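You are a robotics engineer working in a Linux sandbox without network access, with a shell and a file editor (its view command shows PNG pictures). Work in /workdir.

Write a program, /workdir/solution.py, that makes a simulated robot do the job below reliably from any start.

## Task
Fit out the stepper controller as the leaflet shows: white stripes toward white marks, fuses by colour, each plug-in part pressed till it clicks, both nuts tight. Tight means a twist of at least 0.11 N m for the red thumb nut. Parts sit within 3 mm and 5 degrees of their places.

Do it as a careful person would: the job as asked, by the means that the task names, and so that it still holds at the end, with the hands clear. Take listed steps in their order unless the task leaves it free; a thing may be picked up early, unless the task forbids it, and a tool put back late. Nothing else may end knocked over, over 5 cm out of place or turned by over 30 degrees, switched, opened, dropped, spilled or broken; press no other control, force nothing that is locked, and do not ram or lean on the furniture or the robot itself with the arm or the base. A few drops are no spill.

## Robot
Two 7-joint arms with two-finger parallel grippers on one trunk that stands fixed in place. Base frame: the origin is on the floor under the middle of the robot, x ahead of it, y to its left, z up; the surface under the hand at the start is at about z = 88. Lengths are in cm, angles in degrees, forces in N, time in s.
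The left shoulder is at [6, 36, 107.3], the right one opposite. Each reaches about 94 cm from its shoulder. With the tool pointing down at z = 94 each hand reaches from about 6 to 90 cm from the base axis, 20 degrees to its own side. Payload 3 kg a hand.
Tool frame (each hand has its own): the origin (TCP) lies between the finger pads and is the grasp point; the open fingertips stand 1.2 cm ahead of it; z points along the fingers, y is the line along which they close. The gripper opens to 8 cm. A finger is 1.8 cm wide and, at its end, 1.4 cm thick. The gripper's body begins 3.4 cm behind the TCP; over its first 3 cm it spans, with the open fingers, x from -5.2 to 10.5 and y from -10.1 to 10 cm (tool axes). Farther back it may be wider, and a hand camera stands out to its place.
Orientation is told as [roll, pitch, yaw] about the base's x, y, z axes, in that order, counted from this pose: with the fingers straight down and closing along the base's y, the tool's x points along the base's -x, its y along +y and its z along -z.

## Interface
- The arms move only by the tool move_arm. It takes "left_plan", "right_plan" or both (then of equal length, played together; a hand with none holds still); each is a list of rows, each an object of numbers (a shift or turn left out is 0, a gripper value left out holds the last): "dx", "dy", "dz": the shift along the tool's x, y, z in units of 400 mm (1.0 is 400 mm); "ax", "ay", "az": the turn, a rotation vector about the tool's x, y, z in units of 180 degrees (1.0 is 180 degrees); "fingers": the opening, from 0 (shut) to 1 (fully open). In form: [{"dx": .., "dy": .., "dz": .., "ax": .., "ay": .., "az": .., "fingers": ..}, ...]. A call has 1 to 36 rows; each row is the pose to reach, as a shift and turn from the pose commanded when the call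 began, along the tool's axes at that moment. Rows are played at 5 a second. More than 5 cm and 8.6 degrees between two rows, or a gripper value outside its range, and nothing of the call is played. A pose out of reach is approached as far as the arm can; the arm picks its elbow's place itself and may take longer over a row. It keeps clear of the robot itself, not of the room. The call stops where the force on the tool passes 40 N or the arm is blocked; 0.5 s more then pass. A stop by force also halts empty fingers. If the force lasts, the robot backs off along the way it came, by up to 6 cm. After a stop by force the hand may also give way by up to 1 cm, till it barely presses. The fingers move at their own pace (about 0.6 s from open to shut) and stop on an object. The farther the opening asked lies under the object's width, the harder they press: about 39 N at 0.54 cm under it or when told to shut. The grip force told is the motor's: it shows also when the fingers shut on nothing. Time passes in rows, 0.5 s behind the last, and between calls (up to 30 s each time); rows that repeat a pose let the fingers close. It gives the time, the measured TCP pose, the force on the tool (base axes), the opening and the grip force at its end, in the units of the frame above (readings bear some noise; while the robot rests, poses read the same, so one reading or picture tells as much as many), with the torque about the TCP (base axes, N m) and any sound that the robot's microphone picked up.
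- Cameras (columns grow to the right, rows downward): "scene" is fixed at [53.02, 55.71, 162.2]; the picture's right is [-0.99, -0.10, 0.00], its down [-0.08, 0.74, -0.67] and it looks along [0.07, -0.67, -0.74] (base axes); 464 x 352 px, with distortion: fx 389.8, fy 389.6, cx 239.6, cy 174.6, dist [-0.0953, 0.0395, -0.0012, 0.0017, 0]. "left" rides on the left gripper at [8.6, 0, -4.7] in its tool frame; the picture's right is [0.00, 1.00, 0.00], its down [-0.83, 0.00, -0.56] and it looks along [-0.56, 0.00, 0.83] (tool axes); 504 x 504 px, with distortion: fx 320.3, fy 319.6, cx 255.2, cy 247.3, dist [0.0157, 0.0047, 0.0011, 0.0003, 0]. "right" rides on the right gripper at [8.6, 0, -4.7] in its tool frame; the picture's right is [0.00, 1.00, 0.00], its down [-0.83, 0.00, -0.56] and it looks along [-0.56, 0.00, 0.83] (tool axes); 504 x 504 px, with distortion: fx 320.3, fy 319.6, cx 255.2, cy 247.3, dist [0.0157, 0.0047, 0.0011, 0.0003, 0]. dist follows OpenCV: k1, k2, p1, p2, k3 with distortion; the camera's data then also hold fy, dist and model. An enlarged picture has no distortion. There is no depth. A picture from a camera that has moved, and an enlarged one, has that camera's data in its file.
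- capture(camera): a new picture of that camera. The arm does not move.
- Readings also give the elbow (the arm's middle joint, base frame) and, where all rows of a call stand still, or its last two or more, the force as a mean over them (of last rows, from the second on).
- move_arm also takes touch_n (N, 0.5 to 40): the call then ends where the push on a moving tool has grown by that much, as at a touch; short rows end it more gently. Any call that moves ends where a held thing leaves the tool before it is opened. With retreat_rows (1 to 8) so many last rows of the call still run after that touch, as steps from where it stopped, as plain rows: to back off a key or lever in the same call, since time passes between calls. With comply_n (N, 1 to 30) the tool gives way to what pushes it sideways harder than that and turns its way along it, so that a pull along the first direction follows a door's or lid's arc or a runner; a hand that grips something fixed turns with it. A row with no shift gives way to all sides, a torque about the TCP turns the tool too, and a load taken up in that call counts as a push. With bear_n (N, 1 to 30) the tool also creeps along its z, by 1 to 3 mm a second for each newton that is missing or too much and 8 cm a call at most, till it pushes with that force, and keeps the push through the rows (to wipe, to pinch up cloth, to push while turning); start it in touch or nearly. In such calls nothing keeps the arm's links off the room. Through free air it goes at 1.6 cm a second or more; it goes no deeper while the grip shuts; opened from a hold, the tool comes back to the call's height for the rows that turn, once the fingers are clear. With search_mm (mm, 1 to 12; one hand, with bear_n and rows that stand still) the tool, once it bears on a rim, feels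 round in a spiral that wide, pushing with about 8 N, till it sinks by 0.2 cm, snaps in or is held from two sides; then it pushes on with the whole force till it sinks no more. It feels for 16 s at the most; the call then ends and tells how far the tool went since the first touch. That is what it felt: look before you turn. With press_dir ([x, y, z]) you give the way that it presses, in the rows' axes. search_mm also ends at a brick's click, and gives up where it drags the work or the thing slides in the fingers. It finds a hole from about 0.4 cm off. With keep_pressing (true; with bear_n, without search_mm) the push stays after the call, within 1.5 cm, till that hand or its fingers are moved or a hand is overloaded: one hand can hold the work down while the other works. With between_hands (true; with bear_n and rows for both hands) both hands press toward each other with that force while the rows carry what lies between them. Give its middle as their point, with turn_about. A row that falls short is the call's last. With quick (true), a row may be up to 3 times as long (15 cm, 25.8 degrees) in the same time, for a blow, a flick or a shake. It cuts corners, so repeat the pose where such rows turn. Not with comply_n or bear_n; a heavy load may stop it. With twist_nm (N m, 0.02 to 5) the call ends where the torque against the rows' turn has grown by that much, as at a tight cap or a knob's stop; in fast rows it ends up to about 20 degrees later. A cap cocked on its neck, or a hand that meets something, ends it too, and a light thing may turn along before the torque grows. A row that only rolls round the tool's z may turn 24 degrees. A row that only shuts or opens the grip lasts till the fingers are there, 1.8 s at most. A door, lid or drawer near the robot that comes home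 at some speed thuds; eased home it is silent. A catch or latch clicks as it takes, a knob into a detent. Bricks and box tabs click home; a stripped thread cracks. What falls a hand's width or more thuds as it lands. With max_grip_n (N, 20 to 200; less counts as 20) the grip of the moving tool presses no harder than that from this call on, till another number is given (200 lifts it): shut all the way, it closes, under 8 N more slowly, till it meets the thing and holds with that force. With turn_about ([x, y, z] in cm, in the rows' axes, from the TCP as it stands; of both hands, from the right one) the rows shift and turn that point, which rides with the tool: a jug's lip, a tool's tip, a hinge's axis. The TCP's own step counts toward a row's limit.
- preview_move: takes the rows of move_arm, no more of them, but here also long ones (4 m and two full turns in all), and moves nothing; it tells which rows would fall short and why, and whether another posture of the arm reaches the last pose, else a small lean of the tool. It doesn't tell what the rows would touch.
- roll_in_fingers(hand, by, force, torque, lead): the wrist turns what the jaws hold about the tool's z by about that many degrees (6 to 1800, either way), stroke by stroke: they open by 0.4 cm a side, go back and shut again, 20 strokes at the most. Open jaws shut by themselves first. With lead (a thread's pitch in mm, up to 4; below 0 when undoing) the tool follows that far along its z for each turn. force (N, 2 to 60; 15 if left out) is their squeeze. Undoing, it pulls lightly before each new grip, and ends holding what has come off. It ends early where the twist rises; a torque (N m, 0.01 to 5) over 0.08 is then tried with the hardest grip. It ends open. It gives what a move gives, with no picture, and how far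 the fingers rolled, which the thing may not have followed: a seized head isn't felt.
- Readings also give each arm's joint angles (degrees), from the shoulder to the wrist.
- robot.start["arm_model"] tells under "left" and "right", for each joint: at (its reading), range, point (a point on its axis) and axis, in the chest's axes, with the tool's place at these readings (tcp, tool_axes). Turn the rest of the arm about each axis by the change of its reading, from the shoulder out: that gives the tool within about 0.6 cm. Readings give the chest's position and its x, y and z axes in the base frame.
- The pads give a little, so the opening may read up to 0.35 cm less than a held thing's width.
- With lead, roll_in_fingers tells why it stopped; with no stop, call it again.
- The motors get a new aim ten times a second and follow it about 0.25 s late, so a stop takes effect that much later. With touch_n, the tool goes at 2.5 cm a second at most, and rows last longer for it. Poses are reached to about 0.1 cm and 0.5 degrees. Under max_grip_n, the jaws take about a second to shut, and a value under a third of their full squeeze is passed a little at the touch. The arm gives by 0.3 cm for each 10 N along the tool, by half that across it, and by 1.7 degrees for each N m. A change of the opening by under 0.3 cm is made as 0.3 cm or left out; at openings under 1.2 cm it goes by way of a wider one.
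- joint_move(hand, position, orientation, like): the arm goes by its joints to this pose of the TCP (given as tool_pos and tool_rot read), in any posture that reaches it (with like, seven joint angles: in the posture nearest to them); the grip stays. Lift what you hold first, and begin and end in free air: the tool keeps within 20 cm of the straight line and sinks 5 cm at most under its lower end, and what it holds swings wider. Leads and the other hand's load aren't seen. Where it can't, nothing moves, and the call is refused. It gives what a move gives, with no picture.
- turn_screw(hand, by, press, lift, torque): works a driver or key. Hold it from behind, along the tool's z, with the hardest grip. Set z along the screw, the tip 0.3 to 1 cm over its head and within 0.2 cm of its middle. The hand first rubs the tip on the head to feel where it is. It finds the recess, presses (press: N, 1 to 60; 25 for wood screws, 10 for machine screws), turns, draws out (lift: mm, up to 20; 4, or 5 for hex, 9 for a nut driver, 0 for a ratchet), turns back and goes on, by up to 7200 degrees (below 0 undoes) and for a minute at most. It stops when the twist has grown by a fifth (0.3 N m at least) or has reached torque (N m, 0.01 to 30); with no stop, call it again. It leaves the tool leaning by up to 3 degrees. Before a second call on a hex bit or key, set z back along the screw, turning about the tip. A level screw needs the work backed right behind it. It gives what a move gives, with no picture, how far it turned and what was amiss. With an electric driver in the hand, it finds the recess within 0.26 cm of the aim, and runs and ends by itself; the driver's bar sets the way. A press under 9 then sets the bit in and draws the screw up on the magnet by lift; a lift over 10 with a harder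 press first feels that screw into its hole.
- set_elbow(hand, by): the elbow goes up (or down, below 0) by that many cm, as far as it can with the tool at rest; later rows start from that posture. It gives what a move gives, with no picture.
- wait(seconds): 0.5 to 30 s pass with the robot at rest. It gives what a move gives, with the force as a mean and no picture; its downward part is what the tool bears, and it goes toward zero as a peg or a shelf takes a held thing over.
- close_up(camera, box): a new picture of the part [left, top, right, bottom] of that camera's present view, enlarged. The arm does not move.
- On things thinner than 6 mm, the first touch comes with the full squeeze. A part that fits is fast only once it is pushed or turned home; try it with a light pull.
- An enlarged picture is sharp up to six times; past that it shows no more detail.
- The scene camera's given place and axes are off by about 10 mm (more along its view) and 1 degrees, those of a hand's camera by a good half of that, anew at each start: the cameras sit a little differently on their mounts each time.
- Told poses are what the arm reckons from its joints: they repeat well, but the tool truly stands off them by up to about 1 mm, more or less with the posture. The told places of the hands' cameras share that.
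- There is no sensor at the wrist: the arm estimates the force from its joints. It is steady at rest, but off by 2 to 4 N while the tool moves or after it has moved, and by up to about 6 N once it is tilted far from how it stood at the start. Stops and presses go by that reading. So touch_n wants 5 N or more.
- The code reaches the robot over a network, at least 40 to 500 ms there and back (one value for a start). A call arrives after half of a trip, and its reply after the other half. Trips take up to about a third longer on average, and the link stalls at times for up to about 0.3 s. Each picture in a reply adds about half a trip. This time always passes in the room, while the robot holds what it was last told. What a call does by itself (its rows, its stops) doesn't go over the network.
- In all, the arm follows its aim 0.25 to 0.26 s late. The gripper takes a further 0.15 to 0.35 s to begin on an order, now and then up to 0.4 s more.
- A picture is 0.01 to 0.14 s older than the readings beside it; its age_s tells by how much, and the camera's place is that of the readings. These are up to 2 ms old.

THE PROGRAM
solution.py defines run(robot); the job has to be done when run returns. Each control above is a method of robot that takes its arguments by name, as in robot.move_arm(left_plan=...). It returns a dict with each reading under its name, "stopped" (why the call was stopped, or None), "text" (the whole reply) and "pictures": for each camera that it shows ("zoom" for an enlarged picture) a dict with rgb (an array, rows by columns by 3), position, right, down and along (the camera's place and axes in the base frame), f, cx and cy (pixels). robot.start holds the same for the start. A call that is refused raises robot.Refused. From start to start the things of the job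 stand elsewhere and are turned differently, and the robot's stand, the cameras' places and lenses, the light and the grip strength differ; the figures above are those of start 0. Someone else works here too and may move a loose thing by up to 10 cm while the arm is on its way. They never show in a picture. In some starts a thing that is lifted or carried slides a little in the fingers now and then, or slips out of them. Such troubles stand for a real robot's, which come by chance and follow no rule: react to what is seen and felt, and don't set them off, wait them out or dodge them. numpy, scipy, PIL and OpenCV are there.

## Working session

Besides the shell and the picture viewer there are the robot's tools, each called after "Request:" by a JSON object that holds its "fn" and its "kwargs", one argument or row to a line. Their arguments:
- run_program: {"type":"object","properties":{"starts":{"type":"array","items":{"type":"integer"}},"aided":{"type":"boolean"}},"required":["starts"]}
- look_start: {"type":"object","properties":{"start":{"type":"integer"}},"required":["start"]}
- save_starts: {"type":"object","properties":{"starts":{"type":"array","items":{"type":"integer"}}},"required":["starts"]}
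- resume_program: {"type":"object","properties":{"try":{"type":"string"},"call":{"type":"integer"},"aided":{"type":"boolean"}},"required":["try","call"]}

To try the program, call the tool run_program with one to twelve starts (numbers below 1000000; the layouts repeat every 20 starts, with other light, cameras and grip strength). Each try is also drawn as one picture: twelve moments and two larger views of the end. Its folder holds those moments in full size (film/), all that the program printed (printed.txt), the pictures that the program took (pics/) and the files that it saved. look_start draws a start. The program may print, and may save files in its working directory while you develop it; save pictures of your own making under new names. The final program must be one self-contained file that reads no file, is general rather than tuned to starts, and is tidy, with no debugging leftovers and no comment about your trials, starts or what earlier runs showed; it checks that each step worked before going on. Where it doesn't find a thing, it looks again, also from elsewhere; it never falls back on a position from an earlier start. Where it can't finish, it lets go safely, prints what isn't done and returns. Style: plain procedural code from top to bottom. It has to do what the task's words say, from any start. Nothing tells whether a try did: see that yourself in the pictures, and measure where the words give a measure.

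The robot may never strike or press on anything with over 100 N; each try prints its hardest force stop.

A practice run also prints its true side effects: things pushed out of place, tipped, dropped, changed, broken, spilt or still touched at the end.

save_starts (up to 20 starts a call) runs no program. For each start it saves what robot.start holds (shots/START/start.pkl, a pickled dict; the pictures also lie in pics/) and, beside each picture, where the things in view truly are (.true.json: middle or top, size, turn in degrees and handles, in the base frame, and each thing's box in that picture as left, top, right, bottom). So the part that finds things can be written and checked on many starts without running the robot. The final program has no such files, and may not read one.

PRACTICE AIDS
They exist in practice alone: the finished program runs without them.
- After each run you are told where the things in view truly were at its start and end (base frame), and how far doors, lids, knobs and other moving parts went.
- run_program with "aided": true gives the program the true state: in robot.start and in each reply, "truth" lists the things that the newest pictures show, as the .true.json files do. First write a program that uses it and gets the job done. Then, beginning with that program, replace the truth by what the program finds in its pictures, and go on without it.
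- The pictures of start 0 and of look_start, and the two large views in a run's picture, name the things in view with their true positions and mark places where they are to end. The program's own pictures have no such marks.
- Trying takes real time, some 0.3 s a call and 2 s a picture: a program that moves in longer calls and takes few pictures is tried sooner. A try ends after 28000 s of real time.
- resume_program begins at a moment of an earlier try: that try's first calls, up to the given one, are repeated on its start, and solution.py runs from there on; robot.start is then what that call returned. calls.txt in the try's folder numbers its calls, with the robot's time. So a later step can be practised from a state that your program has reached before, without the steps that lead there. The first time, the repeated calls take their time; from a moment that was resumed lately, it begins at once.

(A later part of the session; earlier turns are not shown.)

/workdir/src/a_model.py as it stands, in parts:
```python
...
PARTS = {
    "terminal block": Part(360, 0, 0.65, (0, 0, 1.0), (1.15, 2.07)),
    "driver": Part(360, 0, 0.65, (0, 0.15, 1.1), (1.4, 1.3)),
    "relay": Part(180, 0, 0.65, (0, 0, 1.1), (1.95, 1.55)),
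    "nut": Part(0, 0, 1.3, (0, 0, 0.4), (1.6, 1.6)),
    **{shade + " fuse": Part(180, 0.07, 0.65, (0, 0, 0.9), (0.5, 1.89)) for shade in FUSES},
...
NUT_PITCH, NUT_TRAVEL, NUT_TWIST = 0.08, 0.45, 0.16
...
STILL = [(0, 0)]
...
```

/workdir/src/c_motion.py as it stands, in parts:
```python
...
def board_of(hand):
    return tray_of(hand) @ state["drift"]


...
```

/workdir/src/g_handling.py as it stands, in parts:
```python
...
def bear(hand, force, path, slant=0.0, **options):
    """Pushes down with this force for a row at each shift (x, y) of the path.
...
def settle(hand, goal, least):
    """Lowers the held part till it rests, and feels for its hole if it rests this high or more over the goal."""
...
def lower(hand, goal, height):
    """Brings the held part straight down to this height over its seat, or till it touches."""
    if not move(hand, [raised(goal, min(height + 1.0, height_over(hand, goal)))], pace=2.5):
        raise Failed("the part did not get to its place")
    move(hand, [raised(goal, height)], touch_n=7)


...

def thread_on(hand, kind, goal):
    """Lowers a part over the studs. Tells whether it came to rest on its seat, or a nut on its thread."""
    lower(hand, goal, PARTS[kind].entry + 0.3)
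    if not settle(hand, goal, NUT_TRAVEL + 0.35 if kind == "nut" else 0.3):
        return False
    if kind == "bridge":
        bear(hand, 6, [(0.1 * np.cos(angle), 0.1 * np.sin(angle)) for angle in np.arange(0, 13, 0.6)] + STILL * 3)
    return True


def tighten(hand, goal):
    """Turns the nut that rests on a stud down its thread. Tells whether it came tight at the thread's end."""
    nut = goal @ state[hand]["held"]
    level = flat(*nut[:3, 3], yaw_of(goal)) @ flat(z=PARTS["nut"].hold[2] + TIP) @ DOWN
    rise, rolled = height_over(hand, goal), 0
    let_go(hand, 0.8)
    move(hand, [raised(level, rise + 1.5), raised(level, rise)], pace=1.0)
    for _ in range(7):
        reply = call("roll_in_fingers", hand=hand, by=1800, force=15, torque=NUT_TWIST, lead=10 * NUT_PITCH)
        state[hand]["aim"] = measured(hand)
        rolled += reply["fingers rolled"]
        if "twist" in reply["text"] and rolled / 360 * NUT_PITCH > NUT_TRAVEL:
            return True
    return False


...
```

```bash
cd /workdir && python3 - <<'E'
p='src/g_handling.py'; s=open(p).read()
old=s[s.index('def thread_on'):s.index('def tighten')]
new='''def thread_on(hand, kind, goal):
    """Lowers a part over the studs. Tells whether it came to rest on its seat, or a nut on its thread.

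    The bridge is also swept to and fro, as its holes may catch on the studs just above the pillars.
    """
    lower(hand, goal, PARTS[kind].entry + 0.3)
    if not settle(hand, goal, NUT_TRAVEL + 0.35 if kind == "nut" else 0.3):
        return False
    if kind == "bridge":
        sweep = [(0.15 * np.sin(phase), 0.3 * np.sin(5 * phase)) for phase in np.linspace(0, 2 * np.pi, 31)]
        bear(hand, 6, [board_of(hand)[:2, :2] @ shift for shift in sweep] + STILL * 3)
    return True


'''
open(p,'w').write(s.replace(old,new))
E
./build.sh dev
cat src/d_board.py src/e_search.py
```

```text
# ---------------------------------------------------------------- the board and the cameras

def on_level(view, pixels, height):
    """Where these pixels' rays meet a level plane."""
    rays = np.c_[(pixels - view["centre"]) / view["f"], np.ones(len(pixels))] @ view["camera"][:3, :3].T
    eye = view["camera"][:3, 3]
    return eye + rays * ((height - eye[2]) / np.minimum(rays[:, 2], -0.05))[:, None]


def board_guesses(view, height):
    """Rough poses of the blue patches that are about as large as the circuit board."""
    blue = (cv2.blur(colour_map(view, "board"), (3, 3)) > 0.3).astype(np.uint8)
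    guesses = []
    for rim in cv2.findContours(blue, cv2.RETR_EXTERNAL, cv2.CHAIN_APPROX_SIMPLE)[0]:
        points = on_level(view, rim[:, 0].astype(float), height)[:, :2].astype(np.float32)
        middle, (length, width), angle = cv2.minAreaRect(points)
        if length < width:
            length, width, angle = width, length, angle + 90
        if 13 < length < 25 and 8 < width < 16:
            guesses += [flat(*middle, height + rise, angle + turn + flip)
                        for rise in (-1.4, 0, 1.4) for turn in (-4, -2, 0, 2, 4) for flip in (0, 180)]
    return guesses


def match_board(view, guesses, step, spread):
    """The best pose for the board near these guesses, as (merit, pose)."""
    poses = [refine(view, BOARD, pose, spread) for _, pose in slide([view], BOARD, guesses, 3.0, step)[:3]]
    return best_first((merit(view, BOARD, pose), pose) for pose in poses)[0]


def find_board():
    """Looks over the bench from one place after another till the board is found."""
    park("left")
    for x, y, z in ((48, -2, 120), (44, -16, 122), (44, 10, 122), (56, -8, 120), (36, -2, 122)):
        move("right", [drawn_in("right", flat(x, y, z) @ DOWN)])
        view = look("right", carry(aim("right") @ MOUNT, [0, -2, 36]), 24)
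        guesses = board_guesses(view, 94.0)
        if guesses:
            score, pose = match_board(view, guesses, 0.2, [0.2, 0.2, 0.4, 0.5, 0.5, 1])
            if score > 0.12:
                return flat(*pose[:3, 3], yaw_of(pose))
    raise Failed("the controller's board was not found")


def calibrate(hand):
    """Finds how this hand's camera sits on its mount, and the board's pose, from several views of the board."""
    park(other(hand))
    side, board = SIDE[hand], tray_of(hand)
    middle = carry(board, [-1, 0.5, 0])
    sights, whites = [], []
    for heading, lean, distance in ((0, (0, 0), 21), (0, (0, -22), 25), (45, (0, 0), 21), (-45, (0, 0), 21),
                                    (-90, (0, -18), 24), (-90, (0, 0), 21)):
        travel(hand, drawn_in(hand, camera_pose(yaw_of(board) + 90 + side * heading, lean, middle, distance)))
        view = look(hand, middle, 9)
        guesses = [board @ flat(z=rise, yaw=turn) for rise in (-1.5, -0.75, 0, 0.75, 1.5) for turn in (-1.5, 0, 1.5)]
        score, pose = match_board(view, guesses, 0.15, [0.15, 0.15, 0.3, 0.6, 0.6, 0.7])
        if score > 0.3:
            points = outline(view, BOARD, pose, 0.8)[0]
            sights.append((view, points, project(view, carry(pose, points))))
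            marks = project(view, carry(pose, paintwork(view, BOARD, pose)["white"]))
            whites.append(sample(view["rgb"], marks[None])[0])
    if len(sights) < 4:
        raise Failed(f"the {hand} camera could not be checked against the board")

    def misses(vector):
        pose = board @ flat(*vector[6:])
        return np.concatenate([(project({**view, "camera": view["told"] @ nudge(vector[:6])}, carry(pose, points))
                                - pixels).ravel() for view, points, pixels in sights])

    answer = least_squares(misses, np.zeros(10), loss="soft_l1").x
    white = np.median(np.vstack(whites), 0)
    state[hand]["gains"] = white.mean() / white
    state[hand]["mount"] = nudge(answer[:6])
    state[hand]["tray"] = board @ flat(*answer[6:])


# ---------------------------------------------------------------- finding the loose parts

@lru_cache(None)
def solids_after(count):
    """The parts that are on the board after so many steps, in its frame."""
    return [solid._replace(x=solid.x + x, y=solid.y + y, bottom=solid.bottom + z, top=solid.top + z)
            for kind, (x, y, z) in STEPS[:count] for solid in SHAPES[kind]]


def controller():
    return HOUSING + SOCKETS + STUDS + solids_after(state["done"])


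def level_at(points):
    """The height of the board, the tray or the table under these points of the tray's frame."""
    levels = np.full(np.shape(points)[:-1], TABLE_Z)
    for frame, (solid,) in ((np.eye(4), TRAY), (state["drift"], HOUSING)):
        inside = abs(carry(inv(frame), points)[..., :2] - [solid.x, solid.y]) < [solid.width / 2, solid.depth / 2]
        levels = np.where(inside.all(-1), solid.top, levels)
    return levels


def place_of(kind, pose):
    """The point of the board, tray or table under a part's centre."""
    centre = carry(pose, centre_of(kind))
    return np.r_[centre[:2], level_at(centre)]


def nearest_rest(kind, pose):
    """The way of resting that comes nearest to a pose, as (slope to it, rest, the pose's like that is nearest)."""
    return min(((norm(rest[2, :3] - like[2, :3]), rest, like) for rest in rests(kind) for like in likes(kind, pose)),
               key=lambda item: item[0])


def laid(kind, pose):
    """A pose, put flat on the board, the tray or the table if it nearly rests there."""
    slope, rest, like = nearest_rest(kind, pose)
    resting = flat(*place_of(kind, pose), yaw_of(like @ inv(rest))) @ flat(*-carry(rest, centre_of(kind))[:2]) @ rest
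    return resting if slope < 0.14 and abs(resting[2, 3] - like[2, 3]) < 0.25 else pose


def loose_things(parts):
    return [(pose, SHAPES[kind]) for kind, pose in parts]


def obstacles():
    """All that is known to be there, as (pose, solids) in the tray's frame."""
    return [(np.eye(4), TRAY + TABLE), (state["drift"], controller())] + loose_things(state["loose"])


def could_rest(kind, pose):
    """Whether a part at this pose has something under it and is not inside anything."""
    points, core = carry(pose, SKINS[kind]), carry(pose, (centre_of(kind) + SKINS[kind]) / 2)
    firm = [(place, [solid for solid in solids if solid not in STUDS]) for place, solids in obstacles()]
    ground = [(np.eye(4), TRAY + TABLE), (state["drift"], HOUSING)]
    return is_clear(core, firm, -0.2) and is_clear(points, ground, -0.3) and not is_clear(points, obstacles(), 1.0)


def showing(kind, pose):
    """A loose part's shape, less what its stand hides."""
    in_holder = "fuse" in kind and tilt_of(pose) < 20
    return SHAPES[kind][:1] if in_holder else SHAPES[kind]


def span_of(kind):
    """Half the width of a picture that shows a part with some room around it."""
    return 10 if kind == "bridge" else 3


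def turned(kind, rest, step=15):
    """A pose at all the turns about the vertical that look different."""
    whole = 360 if 20 < tilt_of(rest) < 160 else PARTS[kind].period
    return [flat(yaw=turn) @ rest for turn in range(0, whole or 1, 3 if kind == "bridge" else step)]


def attitudes(kind):
    """Poses of a part any way up, with its centre at the origin."""
    return [pose for tilt in range(0, 1 if kind == "bridge" else 181, 30)
            for turn in range(0, PARTS[kind].period if tilt % 180 and PARTS[kind].period else 1, 30)
            for pose in turned(kind, nudge([0, 0, 0, 0, tilt, 0]) @ flat(yaw=turn) @ flat(*-centre_of(kind)), 20)]


def different(kind, rough, count):
    """The poses of the best few (score, pose) that differ from each other in their attitude."""
    kept = []
    for _, pose in best_first(rough):
        if len(kept) < count and all(abs(tilt_of(pose) - tilt_of(known)) > 10
                                     or turn_between(nearest_like(kind, pose, known), known) > 40 for known in kept):
            kept.append(pose)
    return kept


def likeliest(views, hand, kind, poses):
    """The pose that the pictures bear out best, as (evidence, pose in the tray's frame); in doubt an upright one."""
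    back = inv(tray_of(hand))
    found = [(evidence(views, showing(kind, pose), pose) * could_rest(kind, back @ pose), back @ pose)
             for pose in poses]
    return max(found, key=lambda item: item[0] * (1 if tilt_of(item[1]) < 20 else 0.85))


def rough_rests(views, hand, kind, place, span):
    """Rough poses for a part that rests flat within this span of a place, as (score, pose)."""
    anchor = tray_of(hand) @ flat(*place)
    return [item for rest in rests(kind)
            for item in slide(views, showing(kind, rest), [anchor @ pose for pose in turned(kind, rest)], span, 0.1)]


def match(view, hand, kind, place):
    """The best pose for a part that rests flat near this place, as (evidence, pose in the tray's frame)."""
    starts, poses = different(kind, rough_rests([view], hand, kind, place, 0.9), 5), []
    view = screened(view, (board_of(hand), controller()))
    for pose in starts:
        turn = 1.5 if kind == "bridge" else 4 if PARTS[kind].period else 0
        spread = [0.08, 0.08, 0.003, 0, 0, turn] if tilt_of(pose) < 20 else [0.08, 0.08, 0.02, 1.5, 1.5, 4]
        poses.append(refine(view, showing(kind, pose), pose, spread))
    return likeliest([view], hand, kind, poses)


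def match_freely(views, hand, kind, place):
    """As match, from several pictures, for a part that may also lean or lie on something."""
    heights, poses = (1.5, 4.8) if kind in ON_STUDS and place[2] == 0 else (1.5,), []
    guesses = [tray_of(hand) @ flat(*place) @ raised(pose, height) for pose in attitudes(kind) for height in heights]
    starts = different(kind, slide(views, SHAPES[kind], guesses, 1.25, 0.25, np.arange(-1.2, 1.6, 0.3)), 10)
    starts += different(kind, rough_rests(views, hand, kind, place, 1.2), 4)
    views = [screened(view, (board_of(hand), controller())) for view in views]
    for pose in starts:
        for share in (1, 0.6, 0.3):
            spread = share * np.repeat([0.15, 3 if kind == "bridge" else 9], 3)
            pose = climb(views, showing(kind, pose), pose, spread, flat(*carry(pose, centre_of(kind))))
        poses.append(pose)
    return likeliest(views, hand, kind, poses)


def missing(kind):
    """Whether a part of this kind is still to be fitted whose place is not known."""
    return sum(name == kind for name, _ in STEPS[state["done"]:]) > sum(name == kind for name, _ in state["loose"])


def is_known(point, room):
    """Whether a known part, loose or fitted, has its centre this near to a point."""
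    parts = state["loose"] + [(kind, state["drift"] @ flat(*seat)) for kind, seat in STEPS[:state["done"]]]
    return any(norm(carry(pose, centre_of(kind))[:2] - point[:2]) < room for kind, pose in parts)


def sightings(view, hand, kind, middle, anyhow):
    """What may be parts of this kind around the middle of a picture, as (evidence, pose), likeliest first.

    They are taken to stand on the tray, or with anyhow to lie any way up on the board, the tray or the table.
    """
    step = 0.3 if kind == "bridge" else 0.15
    changes = shifts(35 * step, step)
    places = changes[:, :3] + [*middle, 0]
    levels, found = level_at(places), []
    for level in set(levels) & ({0, TRAY_Z, TABLE_Z} if anyhow else {TRAY_Z}):
        anchor, best = tray_of(hand) @ flat(*middle, level), np.zeros(len(places))
        for rest in rests(kind)[:None if anyhow else 1]:
            for pose in turned(kind, rest):
                edges, colours = scores(view, showing(kind, pose), anchor @ pose, anchor, changes, 0.8 * step)
                best = np.maximum(best, edges * (0.3 + 0.7 * colours) * (levels == level))
        peaks = (best == maximum_filter(best.reshape(round(len(best) ** 0.5), -1), 17).ravel()) & (best > 0.25)
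        found += [(best[k], np.r_[places[k, :2], level]) for k in np.flatnonzero(peaks)]
    new = [place for _, place in best_first(found) if not is_known(place, 1.2) and not is_empty(place)]
    on_sockets = [place + [0, 0, 0.7] for place in new[:4] if place[2] == 0]
    return best_first(match(view, hand, kind, place) for place in new[:4] + on_sockets)


def is_empty(place):
    return any(norm(place - empty) < 1.0 for empty in state["empty"])


def hover(place, heading):
    """Takes the nearer hand's camera over a place, as far as that is over the tray, and tells which hand it is."""
    hand = "left" if carry(tray_of("left"), [*place[:2], 0])[1] > 0 else "right"
    tray = tray_of(hand)
    park(other(hand))
    middle = carry(tray, [*np.clip(place[:2], -np.array([24, 4]), [24, 4]), TRAY_Z + 1])
    travel(hand, drawn_in(hand, camera_pose(yaw_of(tray) + 90 - heading * SIDE[hand], (0, 8), middle, 25)), 8)
    return hand


def look_at(hand, place, half):
    return look(hand, carry(tray_of(hand), [*place[:2], level_at(np.r_[place[:2], 0]) + 1]), half)


def survey():
    """Notes the parts that stand on the tray."""
    for station in STATIONS:
        hand = hover(station, 0)
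        small = [kind for kind in PARTS if kind != "bridge"]
        for tile, kinds, half in [(station, ["bridge"], 14)] + [(tile, small, 7) for tile in station + NEAR_TILES]:
            view = look_at(hand, tile, half) if any(map(missing, kinds)) else None
            for kind in filter(missing, kinds):
                for score, pose in sightings(view, hand, kind, tile, False):
                    if score > 0.33 and tilt_of(pose) < 20 and missing(kind) and could_rest(kind, pose):
                        state["loose"].append((kind, pose))


def inspect(kind, place):
    """Looks at a place from three sides and notes the part that lies there. Tells whether there is one."""
    views = []
    for heading in (0, 70, -45):
        hand = hover(place, heading)
        views.append(look_at(hand, place, span_of(kind) + 2 * (kind in ON_STUDS)))
    score, pose = match_freely(views, hand, kind, place)
    if score < 0.37:
        state["empty"].append(place)
        return False
    state["loose"].append((kind, laid(kind, pose)))
    return True


def search(kind, last):
    """Looks for a part where it was last, then over the tray and the table around it, from several sides."""
    if kind in ON_STUDS and level_at(np.r_[last, 0]) == 0 and inspect(kind, np.r_[last, 0]):
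        return
    stations = sorted(STATIONS, key=lambda station: norm(station - last))
    stops = [(last, 0, np.zeros((1, 2)))]
    stops += [(station, heading, tiles) for heading, tiles in ((0, NEAR_TILES), (70, WIDE_TILES), (-40, WIDE_TILES))
              for station in stations]
    for station, heading, tiles in stops:
        hand, found = hover(station, heading), []
        for tile in sorted(station + tiles, key=lambda tile: norm(tile - last)):
            if all(score < 0.55 for score, _ in found):
                found += sightings(look_at(hand, tile, span_of(kind) + 4), hand, kind, tile, True)
        for score, pose in best_first(found)[:3]:
            if score > 0.25 and not is_empty(place_of(kind, pose)) and inspect(kind, place_of(kind, pose)):
                return
    raise Failed(f"no {kind} was found")
```

```bash
cd /workdir && cat src/f_planning.py; cat tmp/blk.py
```

```text
# ---------------------------------------------------------------- choosing a hand and a hold

# tool: the tool's pose in the part's frame. grade: what the hold is good for. spare: how much wider the jaws open.
Hold = namedtuple("Hold", "cost tool width grade spare", defaults=[1.2])
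Grasp = namedtuple("Grasp", "cost hand hold start")
Plan = namedtuple("Plan", "hand hold start end seats")
SHIFTING, TURNING, SEATING = range(3)


def hand_solids(width):
    """The hand with its jaws this far apart, in the tool's frame: its body, the camera's bracket and the fingers."""
    body = [Solid(0, 0, 4.8, 20.4, -9, -3.4), Solid(-3.85, 0, 2.9, 3.6, -9, -4.2), Solid(6.5, 0, 8.2, 4.6, -8, -3.4)]
    return body + [Solid(0, side * (width + thick) / 2, 1.9, thick, top, tip) for side in (-1, 1)
                   for thick, top, tip in ((1.5, -0.6, TIP), (2.0, -1.4, -0.6), (2.55, -3.4, -1.4))]


@lru_cache(None)
def hand_points(width):
    return skin(hand_solids(width))


def top_holds(kind, turn):
    """The ways to hold a standing part by its top, with the jaws at this turn from its y."""
    part = PARTS[kind]
    x, y, z = part.hold
    found = []
    for lean in (0,) if kind == "nut" else (0, -5, 5, -10, 10):
        for shift in (0, -0.35, 0.35) if part.period else (0,):
            tips = flat(x, y, z + 0.9 * np.sin(np.radians(abs(lean))), turn) @ DOWN @ nudge([shift, 0, 0, 0, lean, 0])
            found.append(Hold(abs(lean) / 8 + 2 * abs(shift), tips @ flat(z=-TIP), part.widths[turn // 90 % 2],
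                              SEATING if turn % 180 == 0 or kind == "bridge" else TURNING))
    return found


def side_holds(kind, turn, pose):
    """The ways to hold from above a part that has fallen over, with the jaws at this turn from its y."""
    jaws = (pose @ flat(yaw=turn))[:3, 1]
    if abs(jaws[2]) > 0.2:
        return []
    points = carry(pose, SKINS[kind])
    down = jaws[2] * jaws - [0, 0, 1]
    frame = np.eye(4)
    frame[:3, :3] = np.stack([np.cross(jaws, down / norm(down)), jaws, down / norm(down)], 1)
    found = []
    for lean in (0, -9, -17, 15):
        for shift in (0, -0.4, 0.4, 0.8):
            tool = frame @ nudge([shift, 0, 0, 0, lean, 0])
            tool[:3, 3] += carry(pose, [0, 0, PARTS[kind].hold[2] + 0.75])
            tips = points[:, 2].min() + 0.14 + 0.95 * abs(tool[2, 0]) + 2.8 * abs(jaws[2])
            tool = tool @ flat(z=(tips - tool[2, 3]) / tool[2, 2] - TIP)
            found.append(Hold(1 + abs(lean) / 15 + abs(shift), inv(pose) @ tool, np.ptp(points @ jaws), TURNING))
    return found


def rough_holds(kind, pose):
    """The ways to hold a part from above at any heading; it may turn as the jaws close."""
    points, centre = carry(pose, SKINS[kind]), carry(pose, centre_of(kind))
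    heights = np.arange(points[:, 2].min() + 0.15, max(centre[2] + 0.35, points[:, 2].max() - 0.55), 0.25)
    offsets, leans, found = (0, -0.5, 0.5, -0.9, 0.9), (0, -12, 12, -24, 24, 31), []
    for tips, heading, shift, lean in product(heights, range(0, 360, 15), offsets, leans):
        tool = flat(*centre[:2], tips + 0.95 * np.sin(np.radians(abs(lean))), heading) @ DOWN
        tool = tool @ nudge([shift, 0, 0, 0, lean, 0]) @ flat(z=-TIP)
        x, y, z = carry(inv(tool), points).T
        if ((abs(x) < 0.7) & (z < TIP - 0.15)).any():
            across = y[(abs(x) < 1.2) & (z < TIP + 0.3)]
            tool = inv(pose) @ tool @ flat(y=(across.max() + across.min()) / 2)
            cost = 3 + np.ptp(across) + 2 * abs(shift) + abs(lean) / 10 + 3 * max(0, tips - centre[2] + 0.3)
            found += [Hold(cost + 1.2 - spare, tool, np.ptp(across), SHIFTING, spare) for spare in (1.2, 0.5)]
    return [hold for hold in found if hold.width < 5]


def strain(hand, hold, pose):
    """What it costs this hand to hold a part that is at this pose in the tray's frame; infinite if it cannot."""
    tool = raised(tray_of(hand) @ pose @ hold.tool, 4.5 if pose[2, 3] < 0 else 5.3 - pose[2, 3])
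    if not reachable(hand, tool):
        return np.inf
    if lean_of(tool) > STEEP:
        return lean_of(tool) / 30 + abs(abs(tool[1, 3] - SHOULDERS[hand][1]) - 30) / 10
    return lean_of(tool) / 60 + max(0, stretch(hand, tool) - 68.5) / 2 + stretch(hand, tool) / 50


def has_room(hold, pose, seats=False):
    """Whether the hand is clear of everything when it holds a part at this pose, and when it opens there."""
    tool, room = pose @ hold.tool, -0.05 if seats else 0.1
    width = round(hold.width + (0 if seats else hold.spare + 0.15), 1)
    holders = [(stand, HOLDER) for kind, stand in state["stands"] if "fuse" in kind]
    return (is_clear(carry(state["drift"], STUD_POINTS), [(tool, hand_solids(width))], room)
            and is_clear(carry(tool, hand_points(width)), obstacles() + holders, room))


def has_failed(tool):
    """Whether the jaws have just failed to grip at about this pose."""
    return any(apart(tool, failed) < 0.6 and abs(tool[:3, 1] @ failed[:3, 1]) > 0.93 for failed in state["missed"])


def grasps(kind, start, grade):
    """The ways to take a part from this pose with a hold of at least this grade, the better holds first."""
    options = [(hold, start) for hold in rough_holds(kind, start)] if grade == SHIFTING else []
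    for pose in likes(kind, start):
        for turn in range(0, 360, 90 if PARTS[kind].period else 180):
            holds = top_holds(kind, turn) if tilt_of(pose) < 20 else side_holds(kind, turn, pose)
            options += [(hold, pose) for hold in holds]
    for hold, pose in sorted(options, key=lambda option: option[0].cost):
        found = [Grasp(hold.cost + strain(hand, hold, pose), hand, hold, pose) for hand in SIDE if hold.grade >= grade]
        if any(grasp.cost < np.inf for grasp in found) and not has_failed(pose @ hold.tool) and has_room(hold, pose):
            yield from (grasp for grasp in found if grasp.cost < np.inf)


def carries(options, ends, seats=False):
    """The ways to bring a part from one of these grasps to one of these poses, cheapest first."""
    found = []
    for cost, hand, hold, start in options:
        for end in ends:
            swing = abs(wrapped(yaw_of(end @ hold.tool) - yaw_of(start @ hold.tool))) / 400
            found.append((cost + strain(hand, hold, end) + swing, Plan(hand, hold, start, end, seats)))
    for cost, plan in sorted(found, key=lambda item: item[0]):
        if cost < np.inf and has_room(plan.hold, plan.end, seats):
            yield plan


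def free_places(kind, poses, room):
    """Those of the poses in which a part has this much room around it."""
    taken = [(state["drift"], controller())] + loose_things(state["loose"] + state["stands"])
    return [pose for pose in poses if is_clear(carry(raised(pose, 0.15), SKINS[kind]), taken, room)]


def stands_for(kind):
    """The empty holders or supports that take a part of this kind."""
    return [pose for name, pose in state["stands"]
            if PARTS[name].stand == PARTS[kind].stand and not is_known(pose[:2, 3], 1.0)]


def on_tray(kind, rest, start):
    """Poses on bare tray for a part that rests this way, the nearest to the start first."""
    if PARTS[kind].stand and tilt_of(rest) < 20:
        return stands_for(kind)
    places = [flat(side * x, y, TRAY_Z) for side, x, y in product((-1, 1), (15, 18.5, 22, 25.5), (-2.5, 1.5, 5.5, 9.5))]
    poses = [place @ flat(yaw=turn) @ rest for place in sorted(places, key=lambda place: apart(place, start))
             for turn in range(0, 360 if PARTS[kind].period or 20 < tilt_of(rest) < 160 else 1, 90)]
    return free_places(kind, poses, 1.2)


def on_ledge(kind, rest):
    """Poses on the bare strips at the board's front, where a level hand can put a part down to be taken again."""
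    poses = [state["drift"] @ flat(x, y, 0, turn) @ rest
             for y in (-2.3, -5.25, -5.45) for x in (-4.4, -1.4) for turn in range(0, 360, 90)]
    return [pose for pose in free_places(kind, poses, 0.1) if any(grasps(kind, pose, TURNING))]


def next_poses(kind, rest, seat):
    """Where a part that rests this way goes next: to its seat if it stands, else a quarter turn nearer to standing."""
    if tilt_of(rest) < 20:
        return [pose for pose in likes(kind, seat) if tilt_of(pose) < 20 and abs(wrapped(yaw_of(pose), 180)) < 10]
    if tilt_of(rest) > 140:
        return [pose for side in rests(kind) if 80 < tilt_of(side) < 120 for pose in on_ledge(kind, side)]
    if PARTS[kind].stand and abs(rest[2, 1]) > 0.7:
        return [pose for stand in stands_for(kind) for pose in likes(kind, stand)]
    return on_ledge(kind, flat())


def choose(kind, start, seat):
    """A carry that brings a part on, or else takes it to a place on the tray from where there is one."""
    slope, rest, _ = nearest_rest(kind, start)
    ends, grade = next_poses(kind, rest, seat), SEATING if tilt_of(rest) < 20 else TURNING
    if slope < 0.14:
        for plan in carries(grasps(kind, start, grade), ends, grade == SEATING):
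            return plan
    options = list(islice(grasps(kind, start, SHIFTING), 300))
    if slope > 0.3:
        rest = flat(*-carry(start, centre_of(kind))[:2], -carry(start, SKINS[kind])[:, 2].min()) @ start
    for place in on_tray(kind, rest, start):
        plan = next(carries(options, likes(kind, place)), None)
        if plan and (slope > 0.3 or any(carries(grasps(kind, place, grade), ends, grade == SEATING))):
            return plan
    raise Failed(f"no hand can bring the {kind} to its place")


import sys,re,glob
# print the log blocks that have a DROP / SLIP / trouble
lim=int(sys.argv[1])
for d in sorted(sum([glob.glob('/workdir/runs/'+a+'*') for a in sys.argv[2:]],[])):
    t=open(d+'/log.txt').read(); print('####',d.split('/')[-1])
    for blk in t.split('== ')[1:]:
        if not re.search('DROP|SLIP|Trying|Not done|Traceback',blk): continue
        out=[]
        for l in blk.split('\n'):
            l=re.sub(r'(\[v\d+\] )+(\[v\d+\])',r'..\2',l)
            if l.startswith('    c'):
                m=re.match(r'\s+(c\d+) (\w+) (\w)(.*?) \[(.*?)\].*?F \[(.*?)\].*w ([\d.]+) \|(.*)',l)
                if not m[8].strip() or 'snap' in m[8] and 'stopped' not in m[8]: 
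                    out.append(('!' if 'snap' in m[8] else '.')); continue
                out.append(f' <{m[1]}{m[4]} [{" ".join(m[5].split())}] {m[8].strip()[:70]}>'); continue
            if re.match(r"(\.\.)?(\[v\d+\] )?m \D+ 0\.[12]",l.strip()) or 'to where it was sent' in l: continue
            l=re.sub(r'hold \([^)]*\)(t\d+)? ','',l); l=re.sub(r'board ([\d.]+) \([^)]*\) j3.*',r'b\1',l); l=re.sub(r' at \[.*\] c \[[^]]*\]','',l); l=l.replace('terminal block','term').replace('Trying again: the','T:')
            l=re.sub(r'(\d\.\d)\d(?=[,|])',r'\1',l); l=re.sub(r'\|([-\d]+)\.\d,([-\d]+)\.\d,([-\d]+)\.\d\)',r'|\1,\2,\3)',l)
            out.append('\n  '+l.strip())
        s=''.join(out); print('==',s[:lim].strip()+(' ...' if len(s)>lim else ''))
```

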